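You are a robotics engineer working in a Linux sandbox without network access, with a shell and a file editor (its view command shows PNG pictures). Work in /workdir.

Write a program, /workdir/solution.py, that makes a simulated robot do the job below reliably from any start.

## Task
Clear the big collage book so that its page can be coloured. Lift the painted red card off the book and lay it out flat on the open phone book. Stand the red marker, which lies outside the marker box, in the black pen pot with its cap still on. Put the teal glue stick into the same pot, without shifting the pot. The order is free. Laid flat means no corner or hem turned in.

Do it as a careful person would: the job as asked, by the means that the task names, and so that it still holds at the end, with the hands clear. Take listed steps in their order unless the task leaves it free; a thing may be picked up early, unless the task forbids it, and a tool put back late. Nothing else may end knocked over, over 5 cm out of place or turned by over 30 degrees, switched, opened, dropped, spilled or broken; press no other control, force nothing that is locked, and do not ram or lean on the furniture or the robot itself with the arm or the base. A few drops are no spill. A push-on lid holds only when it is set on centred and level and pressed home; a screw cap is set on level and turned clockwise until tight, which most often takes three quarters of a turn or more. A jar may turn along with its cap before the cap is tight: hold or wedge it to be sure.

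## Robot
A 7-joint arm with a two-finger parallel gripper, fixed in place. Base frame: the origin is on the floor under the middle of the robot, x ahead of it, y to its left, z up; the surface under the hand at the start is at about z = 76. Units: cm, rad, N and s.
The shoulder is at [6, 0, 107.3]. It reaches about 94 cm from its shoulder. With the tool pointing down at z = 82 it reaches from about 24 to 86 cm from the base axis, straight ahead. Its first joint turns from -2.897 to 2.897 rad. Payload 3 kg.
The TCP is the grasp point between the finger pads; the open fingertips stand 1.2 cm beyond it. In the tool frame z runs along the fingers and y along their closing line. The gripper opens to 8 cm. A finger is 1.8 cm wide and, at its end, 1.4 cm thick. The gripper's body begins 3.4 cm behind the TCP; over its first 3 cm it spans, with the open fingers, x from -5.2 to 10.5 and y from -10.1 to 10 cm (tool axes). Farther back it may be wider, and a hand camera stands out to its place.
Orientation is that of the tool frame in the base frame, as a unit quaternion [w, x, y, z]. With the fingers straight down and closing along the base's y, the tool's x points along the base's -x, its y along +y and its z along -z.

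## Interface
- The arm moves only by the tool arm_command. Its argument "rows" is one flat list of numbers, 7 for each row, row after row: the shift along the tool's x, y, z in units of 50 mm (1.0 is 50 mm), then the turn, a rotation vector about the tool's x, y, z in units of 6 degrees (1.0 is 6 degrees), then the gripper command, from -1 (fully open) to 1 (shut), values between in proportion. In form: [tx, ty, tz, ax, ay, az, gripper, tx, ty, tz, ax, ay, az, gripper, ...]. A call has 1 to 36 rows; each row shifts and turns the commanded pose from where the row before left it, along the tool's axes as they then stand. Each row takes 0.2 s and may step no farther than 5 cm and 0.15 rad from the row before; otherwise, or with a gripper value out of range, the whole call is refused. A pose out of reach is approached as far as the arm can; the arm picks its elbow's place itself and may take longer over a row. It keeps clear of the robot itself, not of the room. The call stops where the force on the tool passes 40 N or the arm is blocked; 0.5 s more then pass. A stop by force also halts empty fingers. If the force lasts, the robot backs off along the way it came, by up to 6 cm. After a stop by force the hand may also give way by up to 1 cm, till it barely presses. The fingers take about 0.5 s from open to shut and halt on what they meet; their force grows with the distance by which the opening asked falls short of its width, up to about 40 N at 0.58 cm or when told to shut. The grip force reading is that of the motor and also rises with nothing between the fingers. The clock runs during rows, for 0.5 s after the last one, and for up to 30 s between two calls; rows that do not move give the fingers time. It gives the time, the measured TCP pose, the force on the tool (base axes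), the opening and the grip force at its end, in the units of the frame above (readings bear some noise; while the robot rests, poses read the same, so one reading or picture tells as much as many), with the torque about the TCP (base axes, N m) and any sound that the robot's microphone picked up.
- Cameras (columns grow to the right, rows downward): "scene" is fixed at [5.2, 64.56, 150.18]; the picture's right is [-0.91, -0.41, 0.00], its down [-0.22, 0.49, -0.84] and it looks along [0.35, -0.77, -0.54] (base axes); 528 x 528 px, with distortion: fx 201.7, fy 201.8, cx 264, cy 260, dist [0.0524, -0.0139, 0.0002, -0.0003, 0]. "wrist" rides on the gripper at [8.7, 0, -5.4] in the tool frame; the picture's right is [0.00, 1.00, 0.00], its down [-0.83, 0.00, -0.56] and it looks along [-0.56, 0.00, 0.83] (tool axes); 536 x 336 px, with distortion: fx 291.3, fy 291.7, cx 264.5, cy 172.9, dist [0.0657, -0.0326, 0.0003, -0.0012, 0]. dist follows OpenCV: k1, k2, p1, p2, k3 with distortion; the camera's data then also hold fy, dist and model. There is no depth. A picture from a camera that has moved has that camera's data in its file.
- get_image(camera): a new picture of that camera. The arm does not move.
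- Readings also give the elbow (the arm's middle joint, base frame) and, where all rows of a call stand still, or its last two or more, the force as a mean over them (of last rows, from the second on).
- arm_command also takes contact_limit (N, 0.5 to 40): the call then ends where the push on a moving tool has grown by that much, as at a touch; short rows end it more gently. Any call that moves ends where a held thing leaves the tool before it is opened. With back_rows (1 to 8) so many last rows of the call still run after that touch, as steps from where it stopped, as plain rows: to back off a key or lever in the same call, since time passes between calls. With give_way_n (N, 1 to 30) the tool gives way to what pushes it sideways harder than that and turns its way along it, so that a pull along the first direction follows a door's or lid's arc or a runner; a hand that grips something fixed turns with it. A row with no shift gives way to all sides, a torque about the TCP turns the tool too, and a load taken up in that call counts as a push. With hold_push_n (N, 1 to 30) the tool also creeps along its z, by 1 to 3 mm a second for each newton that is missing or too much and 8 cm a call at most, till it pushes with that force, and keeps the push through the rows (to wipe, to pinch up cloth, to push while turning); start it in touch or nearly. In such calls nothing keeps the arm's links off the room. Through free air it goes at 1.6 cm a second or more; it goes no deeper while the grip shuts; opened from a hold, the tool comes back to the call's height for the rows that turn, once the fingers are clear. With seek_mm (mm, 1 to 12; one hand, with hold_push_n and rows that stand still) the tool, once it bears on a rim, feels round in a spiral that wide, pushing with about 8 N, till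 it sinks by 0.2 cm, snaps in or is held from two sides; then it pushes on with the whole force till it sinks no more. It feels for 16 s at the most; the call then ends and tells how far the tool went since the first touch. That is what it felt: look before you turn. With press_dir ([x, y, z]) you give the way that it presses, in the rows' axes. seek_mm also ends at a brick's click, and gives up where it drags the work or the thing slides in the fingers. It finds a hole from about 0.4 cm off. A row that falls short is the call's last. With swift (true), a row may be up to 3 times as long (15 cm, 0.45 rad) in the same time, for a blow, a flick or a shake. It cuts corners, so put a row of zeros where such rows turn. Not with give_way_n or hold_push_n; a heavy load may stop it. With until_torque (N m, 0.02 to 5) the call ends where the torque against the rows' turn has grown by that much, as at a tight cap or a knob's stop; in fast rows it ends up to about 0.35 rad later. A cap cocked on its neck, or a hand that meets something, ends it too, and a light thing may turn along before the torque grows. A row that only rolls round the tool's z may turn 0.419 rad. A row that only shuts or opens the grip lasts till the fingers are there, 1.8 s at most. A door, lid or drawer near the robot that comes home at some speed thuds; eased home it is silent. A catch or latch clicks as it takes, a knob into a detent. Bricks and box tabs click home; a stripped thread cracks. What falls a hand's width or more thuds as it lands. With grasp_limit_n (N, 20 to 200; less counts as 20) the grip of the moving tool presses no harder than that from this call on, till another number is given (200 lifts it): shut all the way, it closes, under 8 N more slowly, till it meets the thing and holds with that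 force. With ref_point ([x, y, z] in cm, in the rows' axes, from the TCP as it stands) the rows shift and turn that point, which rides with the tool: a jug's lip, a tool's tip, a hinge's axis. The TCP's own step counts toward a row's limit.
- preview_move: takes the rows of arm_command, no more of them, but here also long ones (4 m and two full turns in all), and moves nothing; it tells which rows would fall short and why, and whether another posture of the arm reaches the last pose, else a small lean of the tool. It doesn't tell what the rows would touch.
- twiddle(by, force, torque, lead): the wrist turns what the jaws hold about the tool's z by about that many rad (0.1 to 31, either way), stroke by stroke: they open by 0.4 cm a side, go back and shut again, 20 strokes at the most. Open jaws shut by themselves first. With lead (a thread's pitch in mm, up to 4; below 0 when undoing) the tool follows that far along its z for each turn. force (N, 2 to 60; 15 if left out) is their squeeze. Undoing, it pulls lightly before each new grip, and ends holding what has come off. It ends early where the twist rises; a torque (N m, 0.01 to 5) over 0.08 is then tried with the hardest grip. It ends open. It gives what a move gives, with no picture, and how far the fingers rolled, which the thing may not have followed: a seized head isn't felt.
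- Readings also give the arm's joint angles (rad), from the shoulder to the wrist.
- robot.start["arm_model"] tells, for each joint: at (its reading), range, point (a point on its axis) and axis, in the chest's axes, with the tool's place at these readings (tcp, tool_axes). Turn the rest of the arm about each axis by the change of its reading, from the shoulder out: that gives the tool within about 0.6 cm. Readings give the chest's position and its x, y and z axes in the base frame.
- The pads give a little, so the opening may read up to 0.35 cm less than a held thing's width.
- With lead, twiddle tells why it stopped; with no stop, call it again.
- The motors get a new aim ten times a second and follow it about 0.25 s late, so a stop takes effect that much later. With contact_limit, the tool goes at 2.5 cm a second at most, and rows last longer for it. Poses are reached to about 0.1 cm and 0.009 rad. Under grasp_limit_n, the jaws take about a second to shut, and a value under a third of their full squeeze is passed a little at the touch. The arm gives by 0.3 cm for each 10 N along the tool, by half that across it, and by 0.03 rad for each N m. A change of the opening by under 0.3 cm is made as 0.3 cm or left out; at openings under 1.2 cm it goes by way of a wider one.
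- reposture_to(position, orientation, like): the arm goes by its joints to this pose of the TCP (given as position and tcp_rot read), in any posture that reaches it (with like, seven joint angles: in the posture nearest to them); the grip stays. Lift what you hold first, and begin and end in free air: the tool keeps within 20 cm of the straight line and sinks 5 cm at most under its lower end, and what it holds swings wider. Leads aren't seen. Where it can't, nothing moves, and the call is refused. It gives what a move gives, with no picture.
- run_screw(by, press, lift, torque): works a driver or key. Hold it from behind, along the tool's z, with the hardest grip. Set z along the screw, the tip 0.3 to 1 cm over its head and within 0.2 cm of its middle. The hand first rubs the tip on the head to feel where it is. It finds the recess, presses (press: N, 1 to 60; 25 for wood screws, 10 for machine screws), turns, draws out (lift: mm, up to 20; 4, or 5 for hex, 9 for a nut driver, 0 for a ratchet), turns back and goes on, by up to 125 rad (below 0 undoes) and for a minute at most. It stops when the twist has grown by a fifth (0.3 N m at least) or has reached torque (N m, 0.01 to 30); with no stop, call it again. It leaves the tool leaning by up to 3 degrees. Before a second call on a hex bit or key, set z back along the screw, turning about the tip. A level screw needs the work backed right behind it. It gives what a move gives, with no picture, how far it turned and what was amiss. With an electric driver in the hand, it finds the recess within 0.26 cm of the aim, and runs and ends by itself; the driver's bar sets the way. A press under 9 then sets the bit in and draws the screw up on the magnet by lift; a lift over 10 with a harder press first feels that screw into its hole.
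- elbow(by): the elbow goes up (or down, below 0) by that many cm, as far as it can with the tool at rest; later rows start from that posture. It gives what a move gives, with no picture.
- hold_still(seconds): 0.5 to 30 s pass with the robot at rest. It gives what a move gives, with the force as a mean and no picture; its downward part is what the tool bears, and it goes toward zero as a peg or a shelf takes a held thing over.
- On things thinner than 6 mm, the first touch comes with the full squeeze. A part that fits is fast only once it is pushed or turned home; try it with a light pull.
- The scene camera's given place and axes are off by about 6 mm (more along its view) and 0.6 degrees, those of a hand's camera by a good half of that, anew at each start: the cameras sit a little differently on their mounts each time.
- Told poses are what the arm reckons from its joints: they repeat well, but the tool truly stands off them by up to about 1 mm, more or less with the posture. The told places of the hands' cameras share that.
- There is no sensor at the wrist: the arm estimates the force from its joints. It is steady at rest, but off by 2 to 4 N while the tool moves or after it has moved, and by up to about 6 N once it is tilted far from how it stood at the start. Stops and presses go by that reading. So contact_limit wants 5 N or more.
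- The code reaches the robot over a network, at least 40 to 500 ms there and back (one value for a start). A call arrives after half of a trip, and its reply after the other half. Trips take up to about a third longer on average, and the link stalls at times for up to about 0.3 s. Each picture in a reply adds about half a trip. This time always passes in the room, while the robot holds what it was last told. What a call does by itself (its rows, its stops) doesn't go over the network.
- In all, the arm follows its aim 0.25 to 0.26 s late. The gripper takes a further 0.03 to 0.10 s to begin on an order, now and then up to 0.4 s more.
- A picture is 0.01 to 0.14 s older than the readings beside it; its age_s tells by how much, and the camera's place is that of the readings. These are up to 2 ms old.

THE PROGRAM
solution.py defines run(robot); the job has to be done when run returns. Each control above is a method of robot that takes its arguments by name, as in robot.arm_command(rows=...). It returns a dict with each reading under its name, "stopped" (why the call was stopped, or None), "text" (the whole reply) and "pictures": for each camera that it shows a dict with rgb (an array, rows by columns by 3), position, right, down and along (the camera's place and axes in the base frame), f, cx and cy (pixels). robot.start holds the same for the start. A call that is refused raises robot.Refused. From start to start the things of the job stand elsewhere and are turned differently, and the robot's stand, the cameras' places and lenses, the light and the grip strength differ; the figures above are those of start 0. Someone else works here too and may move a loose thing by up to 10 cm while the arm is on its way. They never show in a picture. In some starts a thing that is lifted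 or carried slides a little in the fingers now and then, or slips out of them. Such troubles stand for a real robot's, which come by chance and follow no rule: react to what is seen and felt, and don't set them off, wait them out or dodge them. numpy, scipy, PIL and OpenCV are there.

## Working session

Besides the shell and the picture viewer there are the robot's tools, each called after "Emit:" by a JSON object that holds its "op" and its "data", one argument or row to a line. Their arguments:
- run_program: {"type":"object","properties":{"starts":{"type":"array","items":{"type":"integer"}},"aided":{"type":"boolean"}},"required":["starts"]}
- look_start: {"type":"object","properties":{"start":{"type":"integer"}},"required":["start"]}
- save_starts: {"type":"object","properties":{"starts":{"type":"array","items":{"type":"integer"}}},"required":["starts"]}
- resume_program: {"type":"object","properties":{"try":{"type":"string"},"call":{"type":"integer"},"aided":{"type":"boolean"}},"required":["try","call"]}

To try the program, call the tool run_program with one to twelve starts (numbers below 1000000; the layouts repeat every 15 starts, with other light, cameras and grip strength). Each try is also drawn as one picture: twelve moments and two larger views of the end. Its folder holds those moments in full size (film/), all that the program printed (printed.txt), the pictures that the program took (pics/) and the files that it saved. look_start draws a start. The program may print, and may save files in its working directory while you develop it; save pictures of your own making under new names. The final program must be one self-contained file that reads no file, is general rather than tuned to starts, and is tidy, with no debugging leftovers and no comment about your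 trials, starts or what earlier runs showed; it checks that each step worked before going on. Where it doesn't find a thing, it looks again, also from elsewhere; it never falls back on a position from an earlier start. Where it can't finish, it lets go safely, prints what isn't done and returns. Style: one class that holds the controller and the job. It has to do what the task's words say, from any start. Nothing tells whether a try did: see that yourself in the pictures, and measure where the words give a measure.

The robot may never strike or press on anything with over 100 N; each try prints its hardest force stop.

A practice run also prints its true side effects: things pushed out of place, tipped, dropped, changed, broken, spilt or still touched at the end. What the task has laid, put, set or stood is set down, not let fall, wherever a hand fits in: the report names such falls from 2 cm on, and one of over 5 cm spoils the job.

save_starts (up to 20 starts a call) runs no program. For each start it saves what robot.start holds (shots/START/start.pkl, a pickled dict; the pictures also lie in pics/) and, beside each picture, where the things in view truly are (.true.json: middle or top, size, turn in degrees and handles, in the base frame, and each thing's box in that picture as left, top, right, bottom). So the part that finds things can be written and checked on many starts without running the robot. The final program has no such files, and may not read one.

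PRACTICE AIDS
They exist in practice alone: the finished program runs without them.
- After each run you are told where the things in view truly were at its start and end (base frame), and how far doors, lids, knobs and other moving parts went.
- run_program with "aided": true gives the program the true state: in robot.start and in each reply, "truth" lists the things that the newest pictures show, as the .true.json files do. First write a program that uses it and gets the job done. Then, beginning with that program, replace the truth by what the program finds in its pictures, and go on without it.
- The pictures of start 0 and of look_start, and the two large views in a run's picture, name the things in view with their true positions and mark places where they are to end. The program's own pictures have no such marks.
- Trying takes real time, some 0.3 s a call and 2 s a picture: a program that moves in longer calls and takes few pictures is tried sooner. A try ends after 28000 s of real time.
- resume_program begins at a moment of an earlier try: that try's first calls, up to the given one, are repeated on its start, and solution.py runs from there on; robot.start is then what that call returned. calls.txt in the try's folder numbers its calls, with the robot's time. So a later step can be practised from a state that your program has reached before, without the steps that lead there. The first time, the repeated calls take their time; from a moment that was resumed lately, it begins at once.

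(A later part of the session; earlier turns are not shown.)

```bash
cd /workdir && sed -n 420,780p solution.py
```

```text
            view = self.top_view(picture, {patch[0] for patch in patches}, centre, heading,
                                 np.add(margin, steps), scale)
            sums = {name: cv2.integral(np.nan_to_num(tint, nan=unseen)) for name, tint in view.items()}
            total = 0.0
            for (name, *_, weight), (u0, u1, v0, v1) in zip(patches, cells):
                a, b, c, d = (sums[name][margin[0] + u:, margin[1] + v:][:2 * steps + 1, :2 * steps + 1]
                              for u in (u0, u1) for v in (v0, v1))
                share = (a - b - c + d) / ((u1 - u0) * (v1 - v0))
                total = total + np.log(np.float32(0.05 + 0.95 * share)) * (weight / weights)
            u, v = np.array(np.unravel_index(total.argmax(), total.shape)) - steps - 0.5
            if np.exp(total.max()) > best[0]:
                place = centre + (toward(heading) * u + toward(heading + 90) * v) * scale
                best = float(np.exp(total.max())), place, float(heading)
        return best

    def match_pot(self, picture, centre, reach, scale):
        """The pot shows as a dark disc and a thin rim, both less blue than what lies round them."""
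        steps, margin = int(reach / scale), int(5 / scale) + 1
        floor, rim = (self.top_view(picture, ("blue", "dark"), centre + UP * lift, 0,
                                    (steps + margin,) * 2, scale)
                      for lift in (0, POT_HEIGHT - POT_FLOOR - 0.15))

        def ring(view, name, radius, way):
            u, v = margin + np.round(toward(way)[:2] * radius / scale).astype(int)
            return view[name][u:u + 2 * steps + 1, v:v + 2 * steps + 1]

        total, ways = 0.0, np.arange(0, 360, 7.5)
        for way in ways:
            edge = ring(floor, "blue", 4.5, way) - ring(floor, "blue", 3.4, way)
            beside = np.minimum(ring(rim, "blue", 3.3, way), ring(rim, "blue", 4.3, way))
            ridge = beside - ring(rim, "blue", 3.8, way)
            total += np.nan_to_num(np.tanh(edge / 0.1) * ring(floor, "dark", 3.2, way))
            total += np.nan_to_num(np.tanh(np.maximum(ridge, 0) / 0.1) * ring(rim, "dark", 3.8, way))
        total = cv2.GaussianBlur(total, (0, 0), 0.1 / scale)
        u, v = np.array(np.unravel_index(total.argmax(), total.shape)) - steps
        return float(total.max()) / (2 * len(ways)), centre + np.array([u, v, 0]) * scale, 0.0

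    def spot(self, name, picture, centre, reach):
        """The best place for a thing within reach of a centre: (fit, place, heading)."""
        if name == "pot":
            return self.match_pot(picture, self.match_pot(picture, centre, reach, 0.2)[1], 1.0, 0.05)
        patches = LOOKS[name]["patches"]
        scale, step = (0.3, 6) if name in STICKS else (0.4, 4)
        _, place, heading = self.match(picture, patches, centre, reach, scale, np.arange(0, 360, step))
        return self.refine(name, picture, place, heading)

    def refine(self, name, picture, place, heading, unseen=0.3):
        for reach, scale, turns in ((1.2, 0.1, np.arange(-6, 7, 1.5)), (0.3, 0.05, np.arange(-1, 1.1, 0.5))):
            fit, place, heading = self.match(picture, LOOKS[name]["patches"], place, reach, scale,
                                             heading + turns, unseen)
        return fit, place, heading

    def level(self, name, place):
        """The place at the height that the thing's patches would have there."""
        ground = DESK if name in (*BOOKS, "pot") else self.ground(place)
        return np.array([*place[:2], ground + LOOKS[name]["height"]])

    def survey(self, distance, bearing):
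        """Looks over a part of the desk and notes where things seem to be."""
        middle = toward(bearing) * distance + UP * DESK
        picture = self.look(middle, 48)
        for name, looks in LOOKS.items():
            fit, place, heading = self.spot(name, picture, middle + UP * looks["height"], 45)
            if fit > max(looks["hint"], self.glimpses.get(name, [0])[0]):
                self.glimpses[name] = fit, place, heading

    def inspect(self, name, place, heading):
        """Looks closely where a thing is thought to be; notes and tells whether it is there."""
        looks = LOOKS[name]
        for again in range(3):
            # The picture's long side goes along the thing's.
            way = {"card": heading + 90, "collage book": heading, "phone book": heading}.get(name)
            if way is not None:
                way = heading_of(place) + wrapped(2 * (way - heading_of(place))) / 2
            target = self.level(name, place)
            self.picture = self.look(target, looks["distance"], way, 10.0 * (self.opening == 0))
            fit, place, heading = self.spot(name, self.picture, target, 14)
            centred = np.linalg.norm(self.level(name, place) - target) < 3
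            if centred and fit > looks["least"]:
                self.places[name] = self.level(name, place), heading
                return True
            if fit < looks["hint"] or centred and again:
                break
        self.places.pop(name, None)
        return False

    def find(self, name):
        """The place and heading of a thing, looked at afresh and sought if need be."""
        if name in self.places and self.inspect(name, *self.places[name]):
            return self.places[name]
        for view in [None, *SURVEY]:
            if view:
                self.survey(*view)
            if name in self.glimpses and self.inspect(name, *self.glimpses.pop(name)[1:]):
                return self.places[name]
        raise RuntimeError(f"the {name} is nowhere to be seen")

    def confirm(self, name):
        """A last look from where the hand is; tells whether the thing is still in its place."""
        looks, picture, (known, known_heading) = LOOKS[name], self.snap(), self.places[name]
        fit, place, heading = self.refine(name, picture, known, known_heading, unseen=0.85)
        unmoved = self.match(picture, looks["patches"], known, 0.5, 0.1, [known_heading], 0.85)[0]
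        seen = fit > looks["least"] - 0.05
        shifted = fit > unmoved + 0.02 and np.linalg.norm(place - known) > 1.35
        # A doubt is dropped once the thing has been found in the same place again.
        if (shifted or not seen) and np.linalg.norm(known - self.doubted) > 0.5:
            self.doubted = known
            return False
        if seen and name in STICKS:
            # This view runs along the stick, so it counts only by half in that direction.
            self.places[name] = place - toward(heading) * (toward(heading) @ (place - known)) / 2, heading
        return True

    def calibrate_depth(self):
        """Finds how far the camera sits off along its view, by how large the phone book shows."""
        place, heading = self.find("phone book")
        errors = np.outer(np.linspace(-2.4, 2.4, 25), [0, 0, 1])
        fits = [self.refine("phone book", self.displaced(self.picture, error), place, heading)[0]
                for error in errors]
        self.camera_error += errors[np.argmax(fits)]

    def calibrate_across(self):
        """Finds how far the camera sits off across its view, by seeing the pot from two sides."""
        pot, _ = self.find("pot")
        first = self.picture
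        second = self.look(pot, LOOKS["pot"]["distance"], heading_of(pot) + 90)
        fit, again, _ = self.spot("pot", second, pot, 3)
        frames = [np.array([picture["right"][:2], picture["down"][:2]]).T for picture in (first, second)]
        error = np.linalg.lstsq(frames[0] - frames[1], (again - pot)[:2], rcond=0.3)[0]
        if fit > LOOKS["pot"]["least"] and np.linalg.norm(error) < 0.9:
            self.camera_error[:2] += error
            self.places["pot"] = pot + [*frames[0] @ error, 0], 0.0

    # ---------------------------------------------------------------- the card

    def card_edge(self, heading):
        """The card's edge that faces against a heading: its middle, the way in, the card's depth."""
        centre, card_heading = self.places["card"]
        quarters = round(wrapped(heading - card_heading) / 90)
        inward, depth = card_heading + 90 * quarters, CARD_SIZE[quarters % 2]
        return centre - toward(inward) * depth / 2, inward, depth

    def push_card(self, heading, distance, sideways=0.0):
        """Slides the card along a heading with both fingertips behind its edge, never on it."""
        edge, inward, _ = self.card_edge(heading)
        start = edge - toward(inward) * 1.7 - toward(inward + 90) * sideways / 4.5
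        start[2] = self.ground(start)
        outward = inward + 180 * round(wrapped(heading_of(start) - inward) / 180)
        for lean in range(0, 30, 4):
            rotation = tool(outward, lean)
            corner = rotation @ [0.9, 0, TIP]
            place = start - toward(outward) * 0.9 - corner
            posture = self.safe_posture(place, rotation, 0.25)
            if posture is not None:
                break
        self.set_jaws(OPEN)
        if posture is None or not self.travel(place + UP * 8, rotation, posture):
            raise RuntimeError("the card's edge is out of reach")
        if not self.confirm("card"):
            return
        self.move(place + UP * 0.6)
        if not self.touch_down(place[2] - 0.8):
            raise RuntimeError("the fingers found no page beside the card")
        pressing = dict(step=0.25, hold_push_n=3, press_dir=(rotation.T @ -UP).tolist())
        self.move(self.position + toward(inward) * 0.8, rotation, **pressing)
        start, strokes = self.position, int(distance / 3) + 1
        for share in np.arange(1, strokes + 1) / strokes:
            goal = start + (toward(heading) * distance + toward(heading + 90) * sideways) * share
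            rotation = tool(outward + wrapped(heading - inward) * share, lean)
            if not self.move([*goal[:2], self.position[2]], rotation, **pressing):
                break
        centre, card_heading = self.places["card"]
        self.places["card"] = centre + (self.position - start) * [1, 1, 0], card_heading
        self.shift(UP * 3 - toward(heading) * 0.4, step=1.0)
        self.rise()

    def overhang(self):
        """How far the middle of the card's near edge stands out over the collage book's."""
        edge, _, _ = self.card_edge(self.places["collage book"][1])
        return -self.local("collage book", edge)[0]

    @staticmethod
    def scoop_pose(contact, heading, roll, opening, flipped):
        """The pose in which the lower finger's pad, pointing along a heading, is at a place."""
        rotation = tool(heading - 90, 0, -roll)
        place = contact + rotation[:, 1] * opening / 2 - rotation[:, 2] * (TIP - 0.8)
        return place, rotation @ HALF_TURN if flipped else rotation, opening

    def plan_scoop(self):
        """A way to get a finger under the card's overhanging edge that keeps clear of the rest."""
        edge, inward, depth = self.card_edge(self.places["collage book"][1])
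        limit = CARD_SIZE.sum() / 2 - depth / 2 - 3
        choices = [(aside, skew, flipped) for aside in np.arange(-limit, limit + 0.1, 0.5)
                   for skew in (0, -7, 7, -14, 14) for flipped in (False, True)]
        for aside, skew, flipped in sorted(choices, key=lambda c: abs(c[0]) + 0.35 * abs(c[1])):
            contact = np.array([*(edge + toward(inward + 90) * aside)[:2], PAGE - 0.08])
            heading = inward + skew
            under = [self.scoop_pose(contact + toward(heading) * on, heading, 50.5, OPEN, flipped)
                     for on in (-1.3, 0.4)]
            hinge = contact + toward(heading) * 0.4 + toward(inward) * depth
            raised = [self.scoop_pose(hinge + (UP * np.sin(np.radians(tilt)) - toward(inward)
                                               * np.cos(np.radians(tilt))) * depth,
                                      heading, 50.5 + 1.5 * tilt, OPEN, flipped) for tilt in range(1, 11)]
            if all(self.room(place + self.body @ rotation.T, ("pot", *STICKS)) > 1.2
                   for place, rotation, _ in (*under, raised[-1])):
                posture = self.safe_posture(*under[0][:2])
                if posture is not None:
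                    return under, raised, posture, (aside, skew, flipped, heading, depth)
        raise RuntimeError("there is no room to get under the card")

    def holds_card(self):
        return 0.04 < self.width < 0.6

    def lift_card(self):
        """Takes the card by its overhanging edge; returns how it is held, or None."""
        under, raised, posture, hold = self.plan_scoop()
        place, rotation, _ = under[0]
        self.set_jaws(OPEN)
        if not self.travel(place + UP * 12, rotation, posture):
            raise RuntimeError("the card's edge is out of reach")
        if not self.confirm("card"):
            return None
        if not (self.move(place + UP * 1.5, contact_limit=8) and self.move(place, step=0.3)
                and self.follow(under[1:], step=0.3) and self.follow(raised)):
            self.shift(-toward(hold[3]) * 1.5, step=0.5)
            return None
        self.set_jaws(0)
        if self.holds_card():
            self.move([*self.aim[0][:2], DESK + 19], step=0.8)
        return hold if self.holds_card() else None

    def page_middle(self):
        """The middle of the phone book's open page, and the heading from its spine across it."""
        centre, heading = self.places["phone book"]
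        return np.array([*(centre + toward(heading) * SPINE_WIDTH / 2)[:2], PHONE_PAGE]), heading

    def lay_card(self, aside, skew, flipped, heading, depth):
        """Sets the card's far edge on the phone book, then lowers the near edge on one finger."""
        middle, across = self.page_middle()
        inward = across if depth == CARD_SIZE.min() else across + 90
        hinge = middle + toward(inward) * (depth / 2 - 0.5) + toward(inward + 90) * aside

        def near_edge(tilt):
            tilt = np.radians(tilt)
            return hinge + UP * 0.1 + (UP * np.sin(tilt) - toward(inward) * np.cos(tilt)) * depth

        start = self.aim[0] + self.aim[1][:, 2] * (TIP - 0.8)
        way = np.array([*near_edge(41)[:2], start[2]]) - start
        swing = wrapped(inward + skew - heading)
        carry = [self.scoop_pose(start + way * share, heading + swing * share, 65.5 - 5.5 * share, 0, flipped)
                 for share in np.linspace(0, 1, 25)[1:]]
        heading = inward + skew
        if not (self.follow(carry) and self.holds_card()):
            return
        self.follow([self.scoop_pose(near_edge(41) + UP * 0.3, heading, 60, 0, flipped)], step=0.6)
        self.set_jaws(OPEN, rows=8)
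        self.follow([self.scoop_pose(near_edge(tilt), heading, 40 + (tilt - 9.5) * 1.38, OPEN, flipped)
                     for tilt in np.linspace(24, 9.5, 12)])
        self.shift(-toward(heading) * 2.5, step=0.3)

    def card_is_laid(self):
        """Whether the card lies flat on the phone book's page, with all of its corners."""
        if "phone book" not in self.places:
            return False
        centre, heading = self.find("card")
        middle, across = self.page_middle()
        corners = centre + np.array([toward(heading) * u + toward(heading + 90) * v
                                     for u in (-CARD_SIZE[0] / 2, CARD_SIZE[0] / 2)
                                     for v in (-CARD_SIZE[1] / 2, CARD_SIZE[1] / 2)])
        return (np.abs(((corners - middle) @ turn("z", across))[:, :2]) < PHONE_PAGE_SIZE / 2 + 0.5).all()

    def find_phone_book(self):
        """Finds the phone book, whose spine is on the side of the collage book."""
        centre, heading = self.find("phone book")
        if toward(heading) @ (centre - self.places["collage book"][0]) < 0:
            self.places["phone book"] = centre, heading + 180

    def move_card(self):
        if "collage book" not in self.places:
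            self.find("collage book")
        if self.ground(self.find("card")[0]) < PAGE:
            raise RuntimeError("it lies where no finger gets under it")
        for _ in range(3):
            short = OVERHANG - self.overhang()
            if short < 0.7:
                break
            self.push_card(self.places["collage book"][1] + 180, short, short * 0.5)
            self.find("card")
        else:
            raise RuntimeError("the card does not slide")
        self.find_phone_book()
        self.find("pot")
        hold = self.lift_card()
        if hold:
            self.lay_card(*hold)
            self.places["card"] = self.page_middle()[0], self.places["card"][1] + 90

    # ---------------------------------------------------------------- the glue stick and the marker

    @staticmethod
    def on_tips(point, heading, lean):
        """The pose with the fingertips level with a point, and the fingers leaning toward a heading."""
        tips = TIP * np.cos(np.radians(lean)) + 0.9 * np.sin(np.radians(abs(lean)))
        return point + UP * tips, tool(heading + 180, -lean)

    def grasp_pose(self, name, along, down, lean, skew):
        """The fingers on a lying stick, leaning toward the end that is to go down."""
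        centre, heading = self.places[name]
        grip = centre + toward(heading) * along
        grip[2] = max(self.ground(centre), self.ground(grip))
        return self.on_tips(grip, heading + 90 - 90 * down + skew, lean)

    def fitting_grasps(self, name, grasps):
        """Those of the grasps that have not failed and have room, each with its cost and opening."""
        radius, half = STICKS[name]["radius"], STICKS[name]["half"]
        centre, heading = self.places[name]
        others = set(self.places) - {name}
        for cost, along, down, lean, skew in grasps:
            place, rotation = self.grasp_pose(name, along, down, lean, skew)
            if any(np.linalg.norm(place - old) < 1.0 and np.linalg.norm(rotation - old_rotation) < 0.5
                   for old, old_rotation in self.failed_grasps):
                continue
            # Fingers that come at a skew turn the stick as they shut.
            turned = np.outer(np.linspace(-half, half, 12) - along, toward(heading + skew))
            if skew and self.room(centre + toward(heading) * along + turned, others) < radius - 0.1:
                continue
            to_books = self.body_room(place, rotation, others - {"pot"})
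            to_pot = self.room(place + self.body @ rotation.T, ["pot"])
            if to_books < 0.15 or to_pot < 0.4:
                continue
            cost += 30 * (max(0.5 - to_books, 0) + max(0.9 - to_pot, 0))
            for play in np.array([2.2, 1.3]) + abs(skew) / 11:
                fingers = place + self.fingers(2 * radius + play + 0.3) @ rotation.T
                propped = max((self.ground(fingers) - fingers[:, 2]).max() - 0.2, 0)
                if propped < 1.0 and self.room(fingers, set(self.places) - set(BOOKS)) > 0.3:
                    yield cost + 60 * propped - 4 * play, 2 * radius + play, (along, down, lean, skew)

    def plan_grasp(self, name):
        """A grasp that leads into the pot, the more lean the better, or else any grasp; or None."""
        stick = STICKS[name]
        proper = [(shunned - lean, along, down, lean, 0) for along, down, shunned in stick["grips"]
                  for lean in range(stick["lean"], -1, -2)]
        makeshift = [(abs(skew) + 3 * along * down + abs(lean - 20) / 2, along, down, lean, skew)
                     for along in np.linspace(-0.7, 0.7, 5) * stick["half"] for down in (1, -1)
                     for lean in (-22, 0, 15, 30, 42) for skew in (0, -20, 20, -40, 40)]
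        for grasps in (proper, makeshift):
            for _, opening, grasp in sorted(self.fitting_grasps(name, grasps)):
                place, rotation = self.grasp_pose(name, *grasp)
                posture = self.safe_posture(place, rotation, 0.12)
                if posture is not None and self.posture(place + UP * 16, rotation)[1] > 0.05:
                    return grasp, opening, posture
        return None

    def ways_out(self, name):
        """Pushes on a stick's ends, the best first: (the end, the heading from it, the stroke)."""
        radius, half = STICKS[name]["radius"], STICKS[name]["half"]
        centre, heading = self.places[name]
        others = set(self.places) - {name}
        pushes = []
        for inward, veer, length in itertools.product((heading, heading + 180), range(-24, 25, 12), (8, 4)):
            end = np.array([*(centre - toward(inward) * half)[:2], self.ground(centre)])
```

```bash
cd /workdir && sed -n 780,1121p solution.py; cp solution.py dev/final_041.py; cp -r src dev/src_041
```

```text
            end = np.array([*(centre - toward(inward) * half)[:2], self.ground(centre)])
            stroke = toward(inward + veer) * length
            axis = np.linspace(end, end + toward(inward) * 2 * half, 12) + UP * radius
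            rooms = [self.room(axis + stroke * share, others) for share in np.linspace(0, 1, 7)]
            if min(rooms) > min(rooms[0], radius) - 0.2:
                goal = centre + stroke
                gain = min(rooms[-1], 4) + min(self.room(axis + stroke, ["pot"]), 11) / 2 - abs(veer) / 25
                outlying = max(np.hypot(*goal[:2]) - 80, 0) + max(NEAREST - goal[0], 0)
                pushes.append((outlying - gain, end, inward, stroke))
        return [push[1:] for push in sorted(pushes, key=lambda push: push[0])]

    def plan_nudge(self, name):
        """The shut fingers' path for the best push that has room, their rotation, and a posture."""
        others = set(self.places) - {name}
        hands = sorted(itertools.product(range(-180, 180, 30), (0, 20, -22, 40), (0, -0.9, 0.9)),
                       key=lambda hand: 40 * bool(hand[0] % 90) + np.abs(hand) @ [0.11, 0.25, 20])
        for end, inward, stroke in self.ways_out(name):
            for swing, lean, aside in hands:
                touch, rotation = self.on_tips(end + toward(inward + 90) * aside, inward + swing, lean)
                fingers = self.fingers(0) @ rotation.T
                low = fingers[:, 2] + touch[2] < end[2] + 2 * STICKS[name]["radius"]
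                touch = touch + UP * 0.4 - toward(inward) * (fingers[low] @ toward(inward)).max()
                path = [touch - toward(inward), touch, touch + stroke]
                if all(self.body_room(place, rotation, others) > 0.4
                       and self.room(place + fingers, others) > 0.15
                       for place in (path[0], *np.linspace(*path[1:], 4))):
                    posture = self.safe_posture(path[0], rotation, 0.12)
                    if posture is not None and self.posture(path[-1], rotation)[1] > 0.05:
                        return path, rotation, posture
        raise RuntimeError(f"there is no room to take the {name}")

    def nudge(self, name):
        """Pushes a stick out of a place where it cannot be taken."""
        (start, *path), rotation, posture = self.plan_nudge(name)
        self.set_jaws(0)
        if self.travel(start + UP * 7, rotation, posture) and self.move(start + UP * 0.5, contact_limit=6):
            self.touch_down(start[2] - 0.8)
            lift = UP * (self.position[2] + 0.45 - start[2])
            self.follow([(place + lift, rotation, 0) for place in (start, *path)], step=0.3, contact_limit=6)
            self.shift(UP * 3 + (start - path[0]) / 2, step=1.0)
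        self.let_go()

    def holds_stick(self, name):
        return abs(self.width - 2 * STICKS[name]["radius"] + 0.1) < 0.4

    def check_hold(self, name):
        """Ends the step if the stick is gone, and has it sought under the hand first."""
        if not self.holds_stick(name):
            self.glimpses[name] = 0.0, self.position, 0.0
            raise RuntimeError(f"the {name} slipped out of the fingers")

    def close_on(self, name, grasp, opening, posture):
        """Goes down round a stick and shuts the fingers; tells whether they hold it."""
        place, rotation = self.grasp_pose(name, *grasp)
        self.set_jaws(opening)
        if not self.travel(place + UP * 7, rotation, posture):
            return False
        if not self.confirm(name):
            raise RuntimeError(f"the {name} has been moved")
        place, rotation = self.grasp_pose(name, *grasp)
        self.move(place + UP * 6, rotation)
        if not self.move(place + UP * 1.2, contact_limit=8):
            return False
        self.touch_down(place[2] - 0.6)
        self.move(self.position + UP * 0.15, rotation)
        self.set_jaws(0)
        return self.holds_stick(name)

    def pick_stick(self, name):
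        """Takes a stick; returns a picture of it in the hand, its foot and its direction there."""
        stick = STICKS[name]
        for _ in range(4):
            self.find(name)
            plan = self.plan_grasp(name)
            if plan:
                break
            self.nudge(name)
        else:
            raise RuntimeError(f"the {name} does not come free")
        along, down, lean, skew = grasp = plan[0]
        planned = self.grasp_pose(name, *grasp)
        if not self.close_on(name, *plan):
            self.failed_grasps.append(planned)
            raise RuntimeError(f"the fingers did not get hold of the {name}")
        place, rotation = self.grasp_pose(name, *grasp)
        self.held = name, lean
        centre, heading = self.places.pop(name)
        direction = toward(heading + skew) * down
        height = self.ground(centre) + stick["radius"] + min(self.position[2] - place[2], 0.3)
        foot = np.array([*place[:2], height]) + direction * (stick["half"] - along * down) - self.position
        taken = self.snap(), rotation.T @ foot * [1, 0, 1], rotation.T @ direction
        # The way up leads inward, so that a stick that falls stays within reach.
        inward = np.array([*place[:2] * min(68 / np.hypot(*place[:2]), 1), DESK + 17])
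        if not (self.shift(UP * 4, step=1.0) and self.move(inward)):
            self.check_hold(name)
        self.rise()
        return taken

    @staticmethod
    def front(name, foot, direction):
        """Points on the side of a held stick that faces the camera."""
        side = np.array([0.0, 1.0, 0.0])
        angles = np.radians(np.arange(-50, 51, 12.5))[:, None]
        ring = np.cos(angles) * np.cross(side, direction) + np.sin(angles) * side
        axis = foot - np.arange(0.5, foot @ direction - 0.3, 0.07)[:, None] * direction
        return (axis[:, None] + ring * STICKS[name]["radius"]).reshape(-1, 3)

    def print_at(self, picture, points, blur, depth):
        """The detail that a picture shows at rows of points in the tool frame, NaN where unseen."""
        detail = (cv2.GaussianBlur(picture["logs"], (0, 0), blur)
                  - cv2.GaussianBlur(picture["logs"], (0, 0), blur, sigmaY=depth))
        place, rotation = picture["hand"]
        columns, rows = self.pixels(picture, place + points @ rotation.T)
        return cv2.remap(detail, columns, rows, cv2.INTER_LINEAR, borderValue=(np.nan,) * 3)

    def fit_slip(self, picture, first, points, direction, start, blur, spans):
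        """The slip (pivot, slide, sink) near a start that fits best: (fit, slip, rotation, shift)."""
        slips = start + list(itertools.product(*(np.linspace(*span) for span in spans)))
        pivots = turn("y", -slips[:, :1])
        shifts = slips[:, 1:] @ [direction, np.cross([0, 1, 0], direction)]
        then = self.print_at(first, points[None], blur, 14).ravel()
        now = self.print_at(picture, (points + shifts[:, None]) @ pivots.transpose(0, 2, 1), blur, 14)
        now = np.nan_to_num(now).reshape(len(slips), -1)
        fits = now @ then / (np.linalg.norm(now, axis=1) * np.linalg.norm(then) + 1e-6)
        best = np.argmax(fits - 0.15 * slips[:, 2] ** 2)
        return fits[best], slips[best], pivots[best], shifts[best]

    def in_hand(self, name, picture, first, foot, direction):
        """The held stick's foot and direction, by where its print has gone since it was taken."""
        self.check_hold(name)
        points = self.front(name, foot, direction)
        points = points[np.isfinite(self.print_at(first, points[None], 1, 2)[0, :, 0])]
        views, unmoved = (picture, first, points, direction), np.zeros(3)
        rough = self.fit_slip(*views, unmoved, 4.0, [(-25, 70, 39), (-2, 2, 27), (-0.6, 0.6, 5)])[1]
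        slipped, steady = (self.fit_slip(*views, start, 1.5, [(-4, 4, 9), (-0.2, 0.2, 11), (-0.3, 0.3, 9)])
                           for start in (rough, unmoved))
        # A pivot and a slide can cancel out in the picture, so a slip has to fit clearly better.
        fit, _, pivot, shift = slipped if slipped[0] > steady[0] + 0.03 else steady
        if fit < 0.4:
            raise RuntimeError(f"the {name} has twisted in the fingers")
        return pivot @ (foot + shift), pivot @ direction

    def behind_mesh(self, name, before, foot, direction):
        """Whether the pot's wire mesh has come in front of the held stick since a picture."""
        points = self.front(name, foot, direction)
        points = points[None, points @ direction > 2.5]
        then, now = (self.print_at(picture, points, 1.5, 6).mean(2) for picture in (before, self.snap()))
        then, now = then[np.isfinite(then + now)], now[np.isfinite(then + now)]
        return np.median(np.abs(now - then * (then @ now) / (then @ then))) > 0.045

    def ways_in(self, name, foot, direction):
        """Poses at heading 0 with the foot low in the pot and the hand clear of it, with a cost."""
        radius = STICKS[name]["radius"]
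        pot = self.places["pot"][0]
        upright = np.degrees(np.arctan2(direction[0], direction[2]))
        for tilt in (8, 13, 18, 23):
            rotation = tool(0, upright - tilt)
            shaft = np.outer(np.linspace(-0.3, -2 * STICKS[name]["half"], 25), rotation @ direction)
            hand = (np.vstack([self.fingers(2 * radius + 0.5), self.body]) - foot) @ rotation.T
            for ahead, aside in itertools.product(np.arange(-2.2, 1.0, 0.4), (-1.4, 0.0, 1.4)):
                for drop in np.arange(0.2, 4.1, 0.2):
                    low = pot + [ahead, aside, drop + radius * np.sin(np.radians(tilt))]
                    play = self.room(low + shaft, ["pot"]) - radius
                    if play < 0.35:
                        break
                    room = self.room(low + hand, ["pot"])
                    if room > 0.4:
                        cost = drop + 2 * max(0.9 - play, 0) + max(1.0 - room, 0) / 2 + tilt / 40
                        yield cost, low - pot - rotation @ foot, rotation, low - pot + shaft
                        break

    def plan_release(self, name, foot, direction, inside, tried):
        """The best way into the pot, clear of what stands in it and round it, from a side not tried."""
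        pot = self.places["pot"][0]
        headings = [way for way in range(0, 360, 15) if all(abs(wrapped(way - old)) > 35 for old in tried)]
        poses = []
        for cost, offset, rotation, shaft in self.ways_in(name, foot, direction):
            for heading in headings:
                spin, crowding = turn("z", heading), 0.0
                if inside is not None:
                    apart = (pot + shaft @ spin.T)[:, None] - inside
                    apart[..., 2] = np.maximum(apart[..., 2], 0)
                    gap = np.linalg.norm(apart, axis=2).min() - sum(s["radius"] for s in STICKS.values())
                    crowding = 3 * max(0.9 - gap, 0)
                awkward = abs(abs(wrapped(heading - heading_of(pot))) - 70) / 300
                poses.append((cost + crowding + awkward, heading, pot + spin @ offset, spin @ rotation))
        refused = []
        for _, heading, place, rotation in sorted(poses, key=lambda pose: pose[0]):
            if refused.count(heading) < 4:
                if self.body_room(place, rotation, set(self.places) - {"pot"}) > 1.0:
                    posture = self.safe_posture(place, rotation, 0.25)
                    if posture is not None and self.posture(place + UP * HOVER, rotation)[1] > 0.2:
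                        return heading, place, rotation, posture
                refused.append(heading)
        raise RuntimeError(f"there is no room to put the {name} into the pot")

    def enter_pot(self, name, taken, inside, tried):
        """Lowers the held stick into the pot and tells whether it is in there."""
        if tried:
            self.find("pot")
        foot, direction = self.in_hand(name, self.snap(), *taken)
        heading, place, rotation, posture = self.plan_release(name, foot, direction, inside, tried)
        if self.travel(place + UP * HOVER, rotation, posture):
            picture = self.snap()
            if np.linalg.norm(self.in_hand(name, picture, *taken)[0] - foot) > 0.9:
                return False
            if self.move(place + UP * 5, contact_limit=6):
                self.move(place, step=0.3, contact_limit=6)
            if not self.holds_stick(name):
                return True
            if self.position[2] < place[2] + 1.5 and self.behind_mesh(name, picture, foot, direction):
                return True
        self.check_hold(name)
        tried.append(heading)
        self.rise()
        return False

    def pot_stick(self, name):
        self.find("pot")
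        inside = self.glue_in_pot() if name == "marker" else None
        taken, tried = self.pick_stick(name), []
        if not any(self.ways_in(name, *taken[1:])):
            raise RuntimeError(f"the {name} is not held near enough to an end")
        if not any(self.enter_pot(name, taken, inside, tried) for _ in range(5)):
            raise RuntimeError(f"something is in the way of the {name}")
        self.set_jaws(2 * STICKS[name]["radius"] + 0.5, rows=4)
        self.shift(UP * 2.5, step=0.5)
        self.set_jaws(2 * STICKS[name]["radius"] + 2)
        self.shift(UP * 3 - self.rotation[:, 2] * 2, step=1.0)

    def seen_in_pot(self, picture, tint, height, radius):
        """Where a tint shows inside the pot, taken to lie at that height over its floor."""
        centre, cells = self.places["pot"][0] + UP * height, int(radius / 0.1)
        view = self.top_view(picture, [tint], centre, 0, (cells, cells), 0.1)[tint]
        offsets = (np.argwhere(view > 0.5) - cells) * 0.1
        return centre + np.c_[offsets, np.zeros(len(offsets))][np.hypot(*offsets.T) < radius]

    def glue_in_pot(self):
        """Points along the glue stick as the last picture of the pot shows it in there, or None."""
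        cap, body, knob = (self.seen_in_pot(self.picture, *part) for part in
                           (("pale", 1.5, 3.4), ("teal", 4.5, 3.4), ("red", 8.0, 3.7)))
        if len(body) + len(knob) < 80:
            return None
        parts = [np.median(part, 0) for part in (cap, body, knob) if len(part) > 30]
        floor = self.places["pot"][0][2]
        return np.linspace([*parts[0][:2], floor + 0.8], [*parts[-1][:2], floor + 8.0], 15)

    def side_views(self):
        """Pictures of the pot from one side and then from the other."""
        for aside in (13, -13):
            yield self.look(self.places["pot"][0], LOOKS["pot"]["distance"], aside=aside)

    def glue_is_in(self):
        if "glue stick" in self.places:
            return False
        self.find("pot")
        return any(len(self.seen_in_pot(picture, "teal", 5.5, 3.4)) > 60
                   for picture in itertools.chain([self.picture], self.side_views()))

    def marker_is_in(self):
        """Whether two views agree on a red end that stands higher than the glue stick could."""
        if "marker" in self.places:
            return False
        pot, _ = self.find("pot")
        for side in self.side_views():
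            for height in np.arange(12.5, 14.6, 0.5):
                reds = [self.top_view(picture, ["red"], pot + UP * height, 0, (60, 60), 0.1)["red"]
                        for picture in (self.picture, side)]
                if (np.minimum(*reds) > 0.5).sum() > 28:
                    return True
        return False

    # ---------------------------------------------------------------- the job

    def lay_aside(self, name, lean):
        """Sets the held stick down on a part of the desk that has room all round."""
        spots = [np.array([NEAREST + 6, y, DESK]) for y in range(-14, 47, 4)]
        spot = max(spots, key=lambda at: min(self.room(at[None], self.places), 12) - abs(at[1] - 28) / 100)
        place, rotation = self.on_tips(spot, heading_of(spot), lean)
        self.glimpses[name] = 0.0, spot, 0.0
        self.travel(place + UP * 8, rotation, self.posture(place, rotation)[0])
        if self.holds_stick(name):
            self.move([*self.aim[0][:2], place[2] + 0.15], step=0.4, contact_limit=6)

    def let_go(self):
        """Lays down a stick that is still held, and takes the hand clear."""
        if self.opening == 0 and self.width > 0.6 and self.held:
            self.lay_aside(*self.held)
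        if self.opening == 0:
            self.set_jaws(self.width + 2, rows=4)
        self.held = None
        self.rise()
        self.set_jaws(OPEN)

    def attempt(self, step, is_done):
        """Does a step until it is seen to be done or keeps failing; returns what went wrong, or None."""
        troubles = []
        for _ in range(10):
            try:
                step()
                troubles.append("it did not come to lie where it should")
            except (RuntimeError, self.robot.Refused) as error:
                troubles.append(str(error))
            self.let_go()
            if self.is_seen(is_done):
                return None
            if troubles.count(troubles[-1]) == 5:
                break
        return troubles[-1]

    def is_seen(self, check):
        try:
            return check()
        except (RuntimeError, self.robot.Refused):
            return False

    def prepare(self):
        """Looks round, so that the things near the books are known before the hand goes down."""
        self.set_jaws(OPEN)
        for view in SURVEY[:3]:
            self.survey(*view)
        self.is_seen(self.calibrate_depth)
        self.is_seen(self.calibrate_across)
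        self.is_seen(lambda: self.find("marker"))

    def work(self):
        self.prepare()
        card = self.attempt(self.move_card, self.card_is_laid)
        glue = self.attempt(lambda: self.pot_stick("glue stick"), self.glue_is_in)
        marker = self.attempt(lambda: self.pot_stick("marker"), self.marker_is_in)
        if not card and not self.is_seen(self.card_is_laid):
            card = self.attempt(self.move_card, self.card_is_laid)
        self.rise()
        for trouble, failure in ((card, "the card is not laid out on the phone book"),
                                 (glue, "the glue stick is not in the pot"),
                                 (marker, "the marker is not in the pot")):
            if trouble:
                print(f"Not done: {failure}; {trouble}.")


def run(robot):
    Job(robot).work()
```

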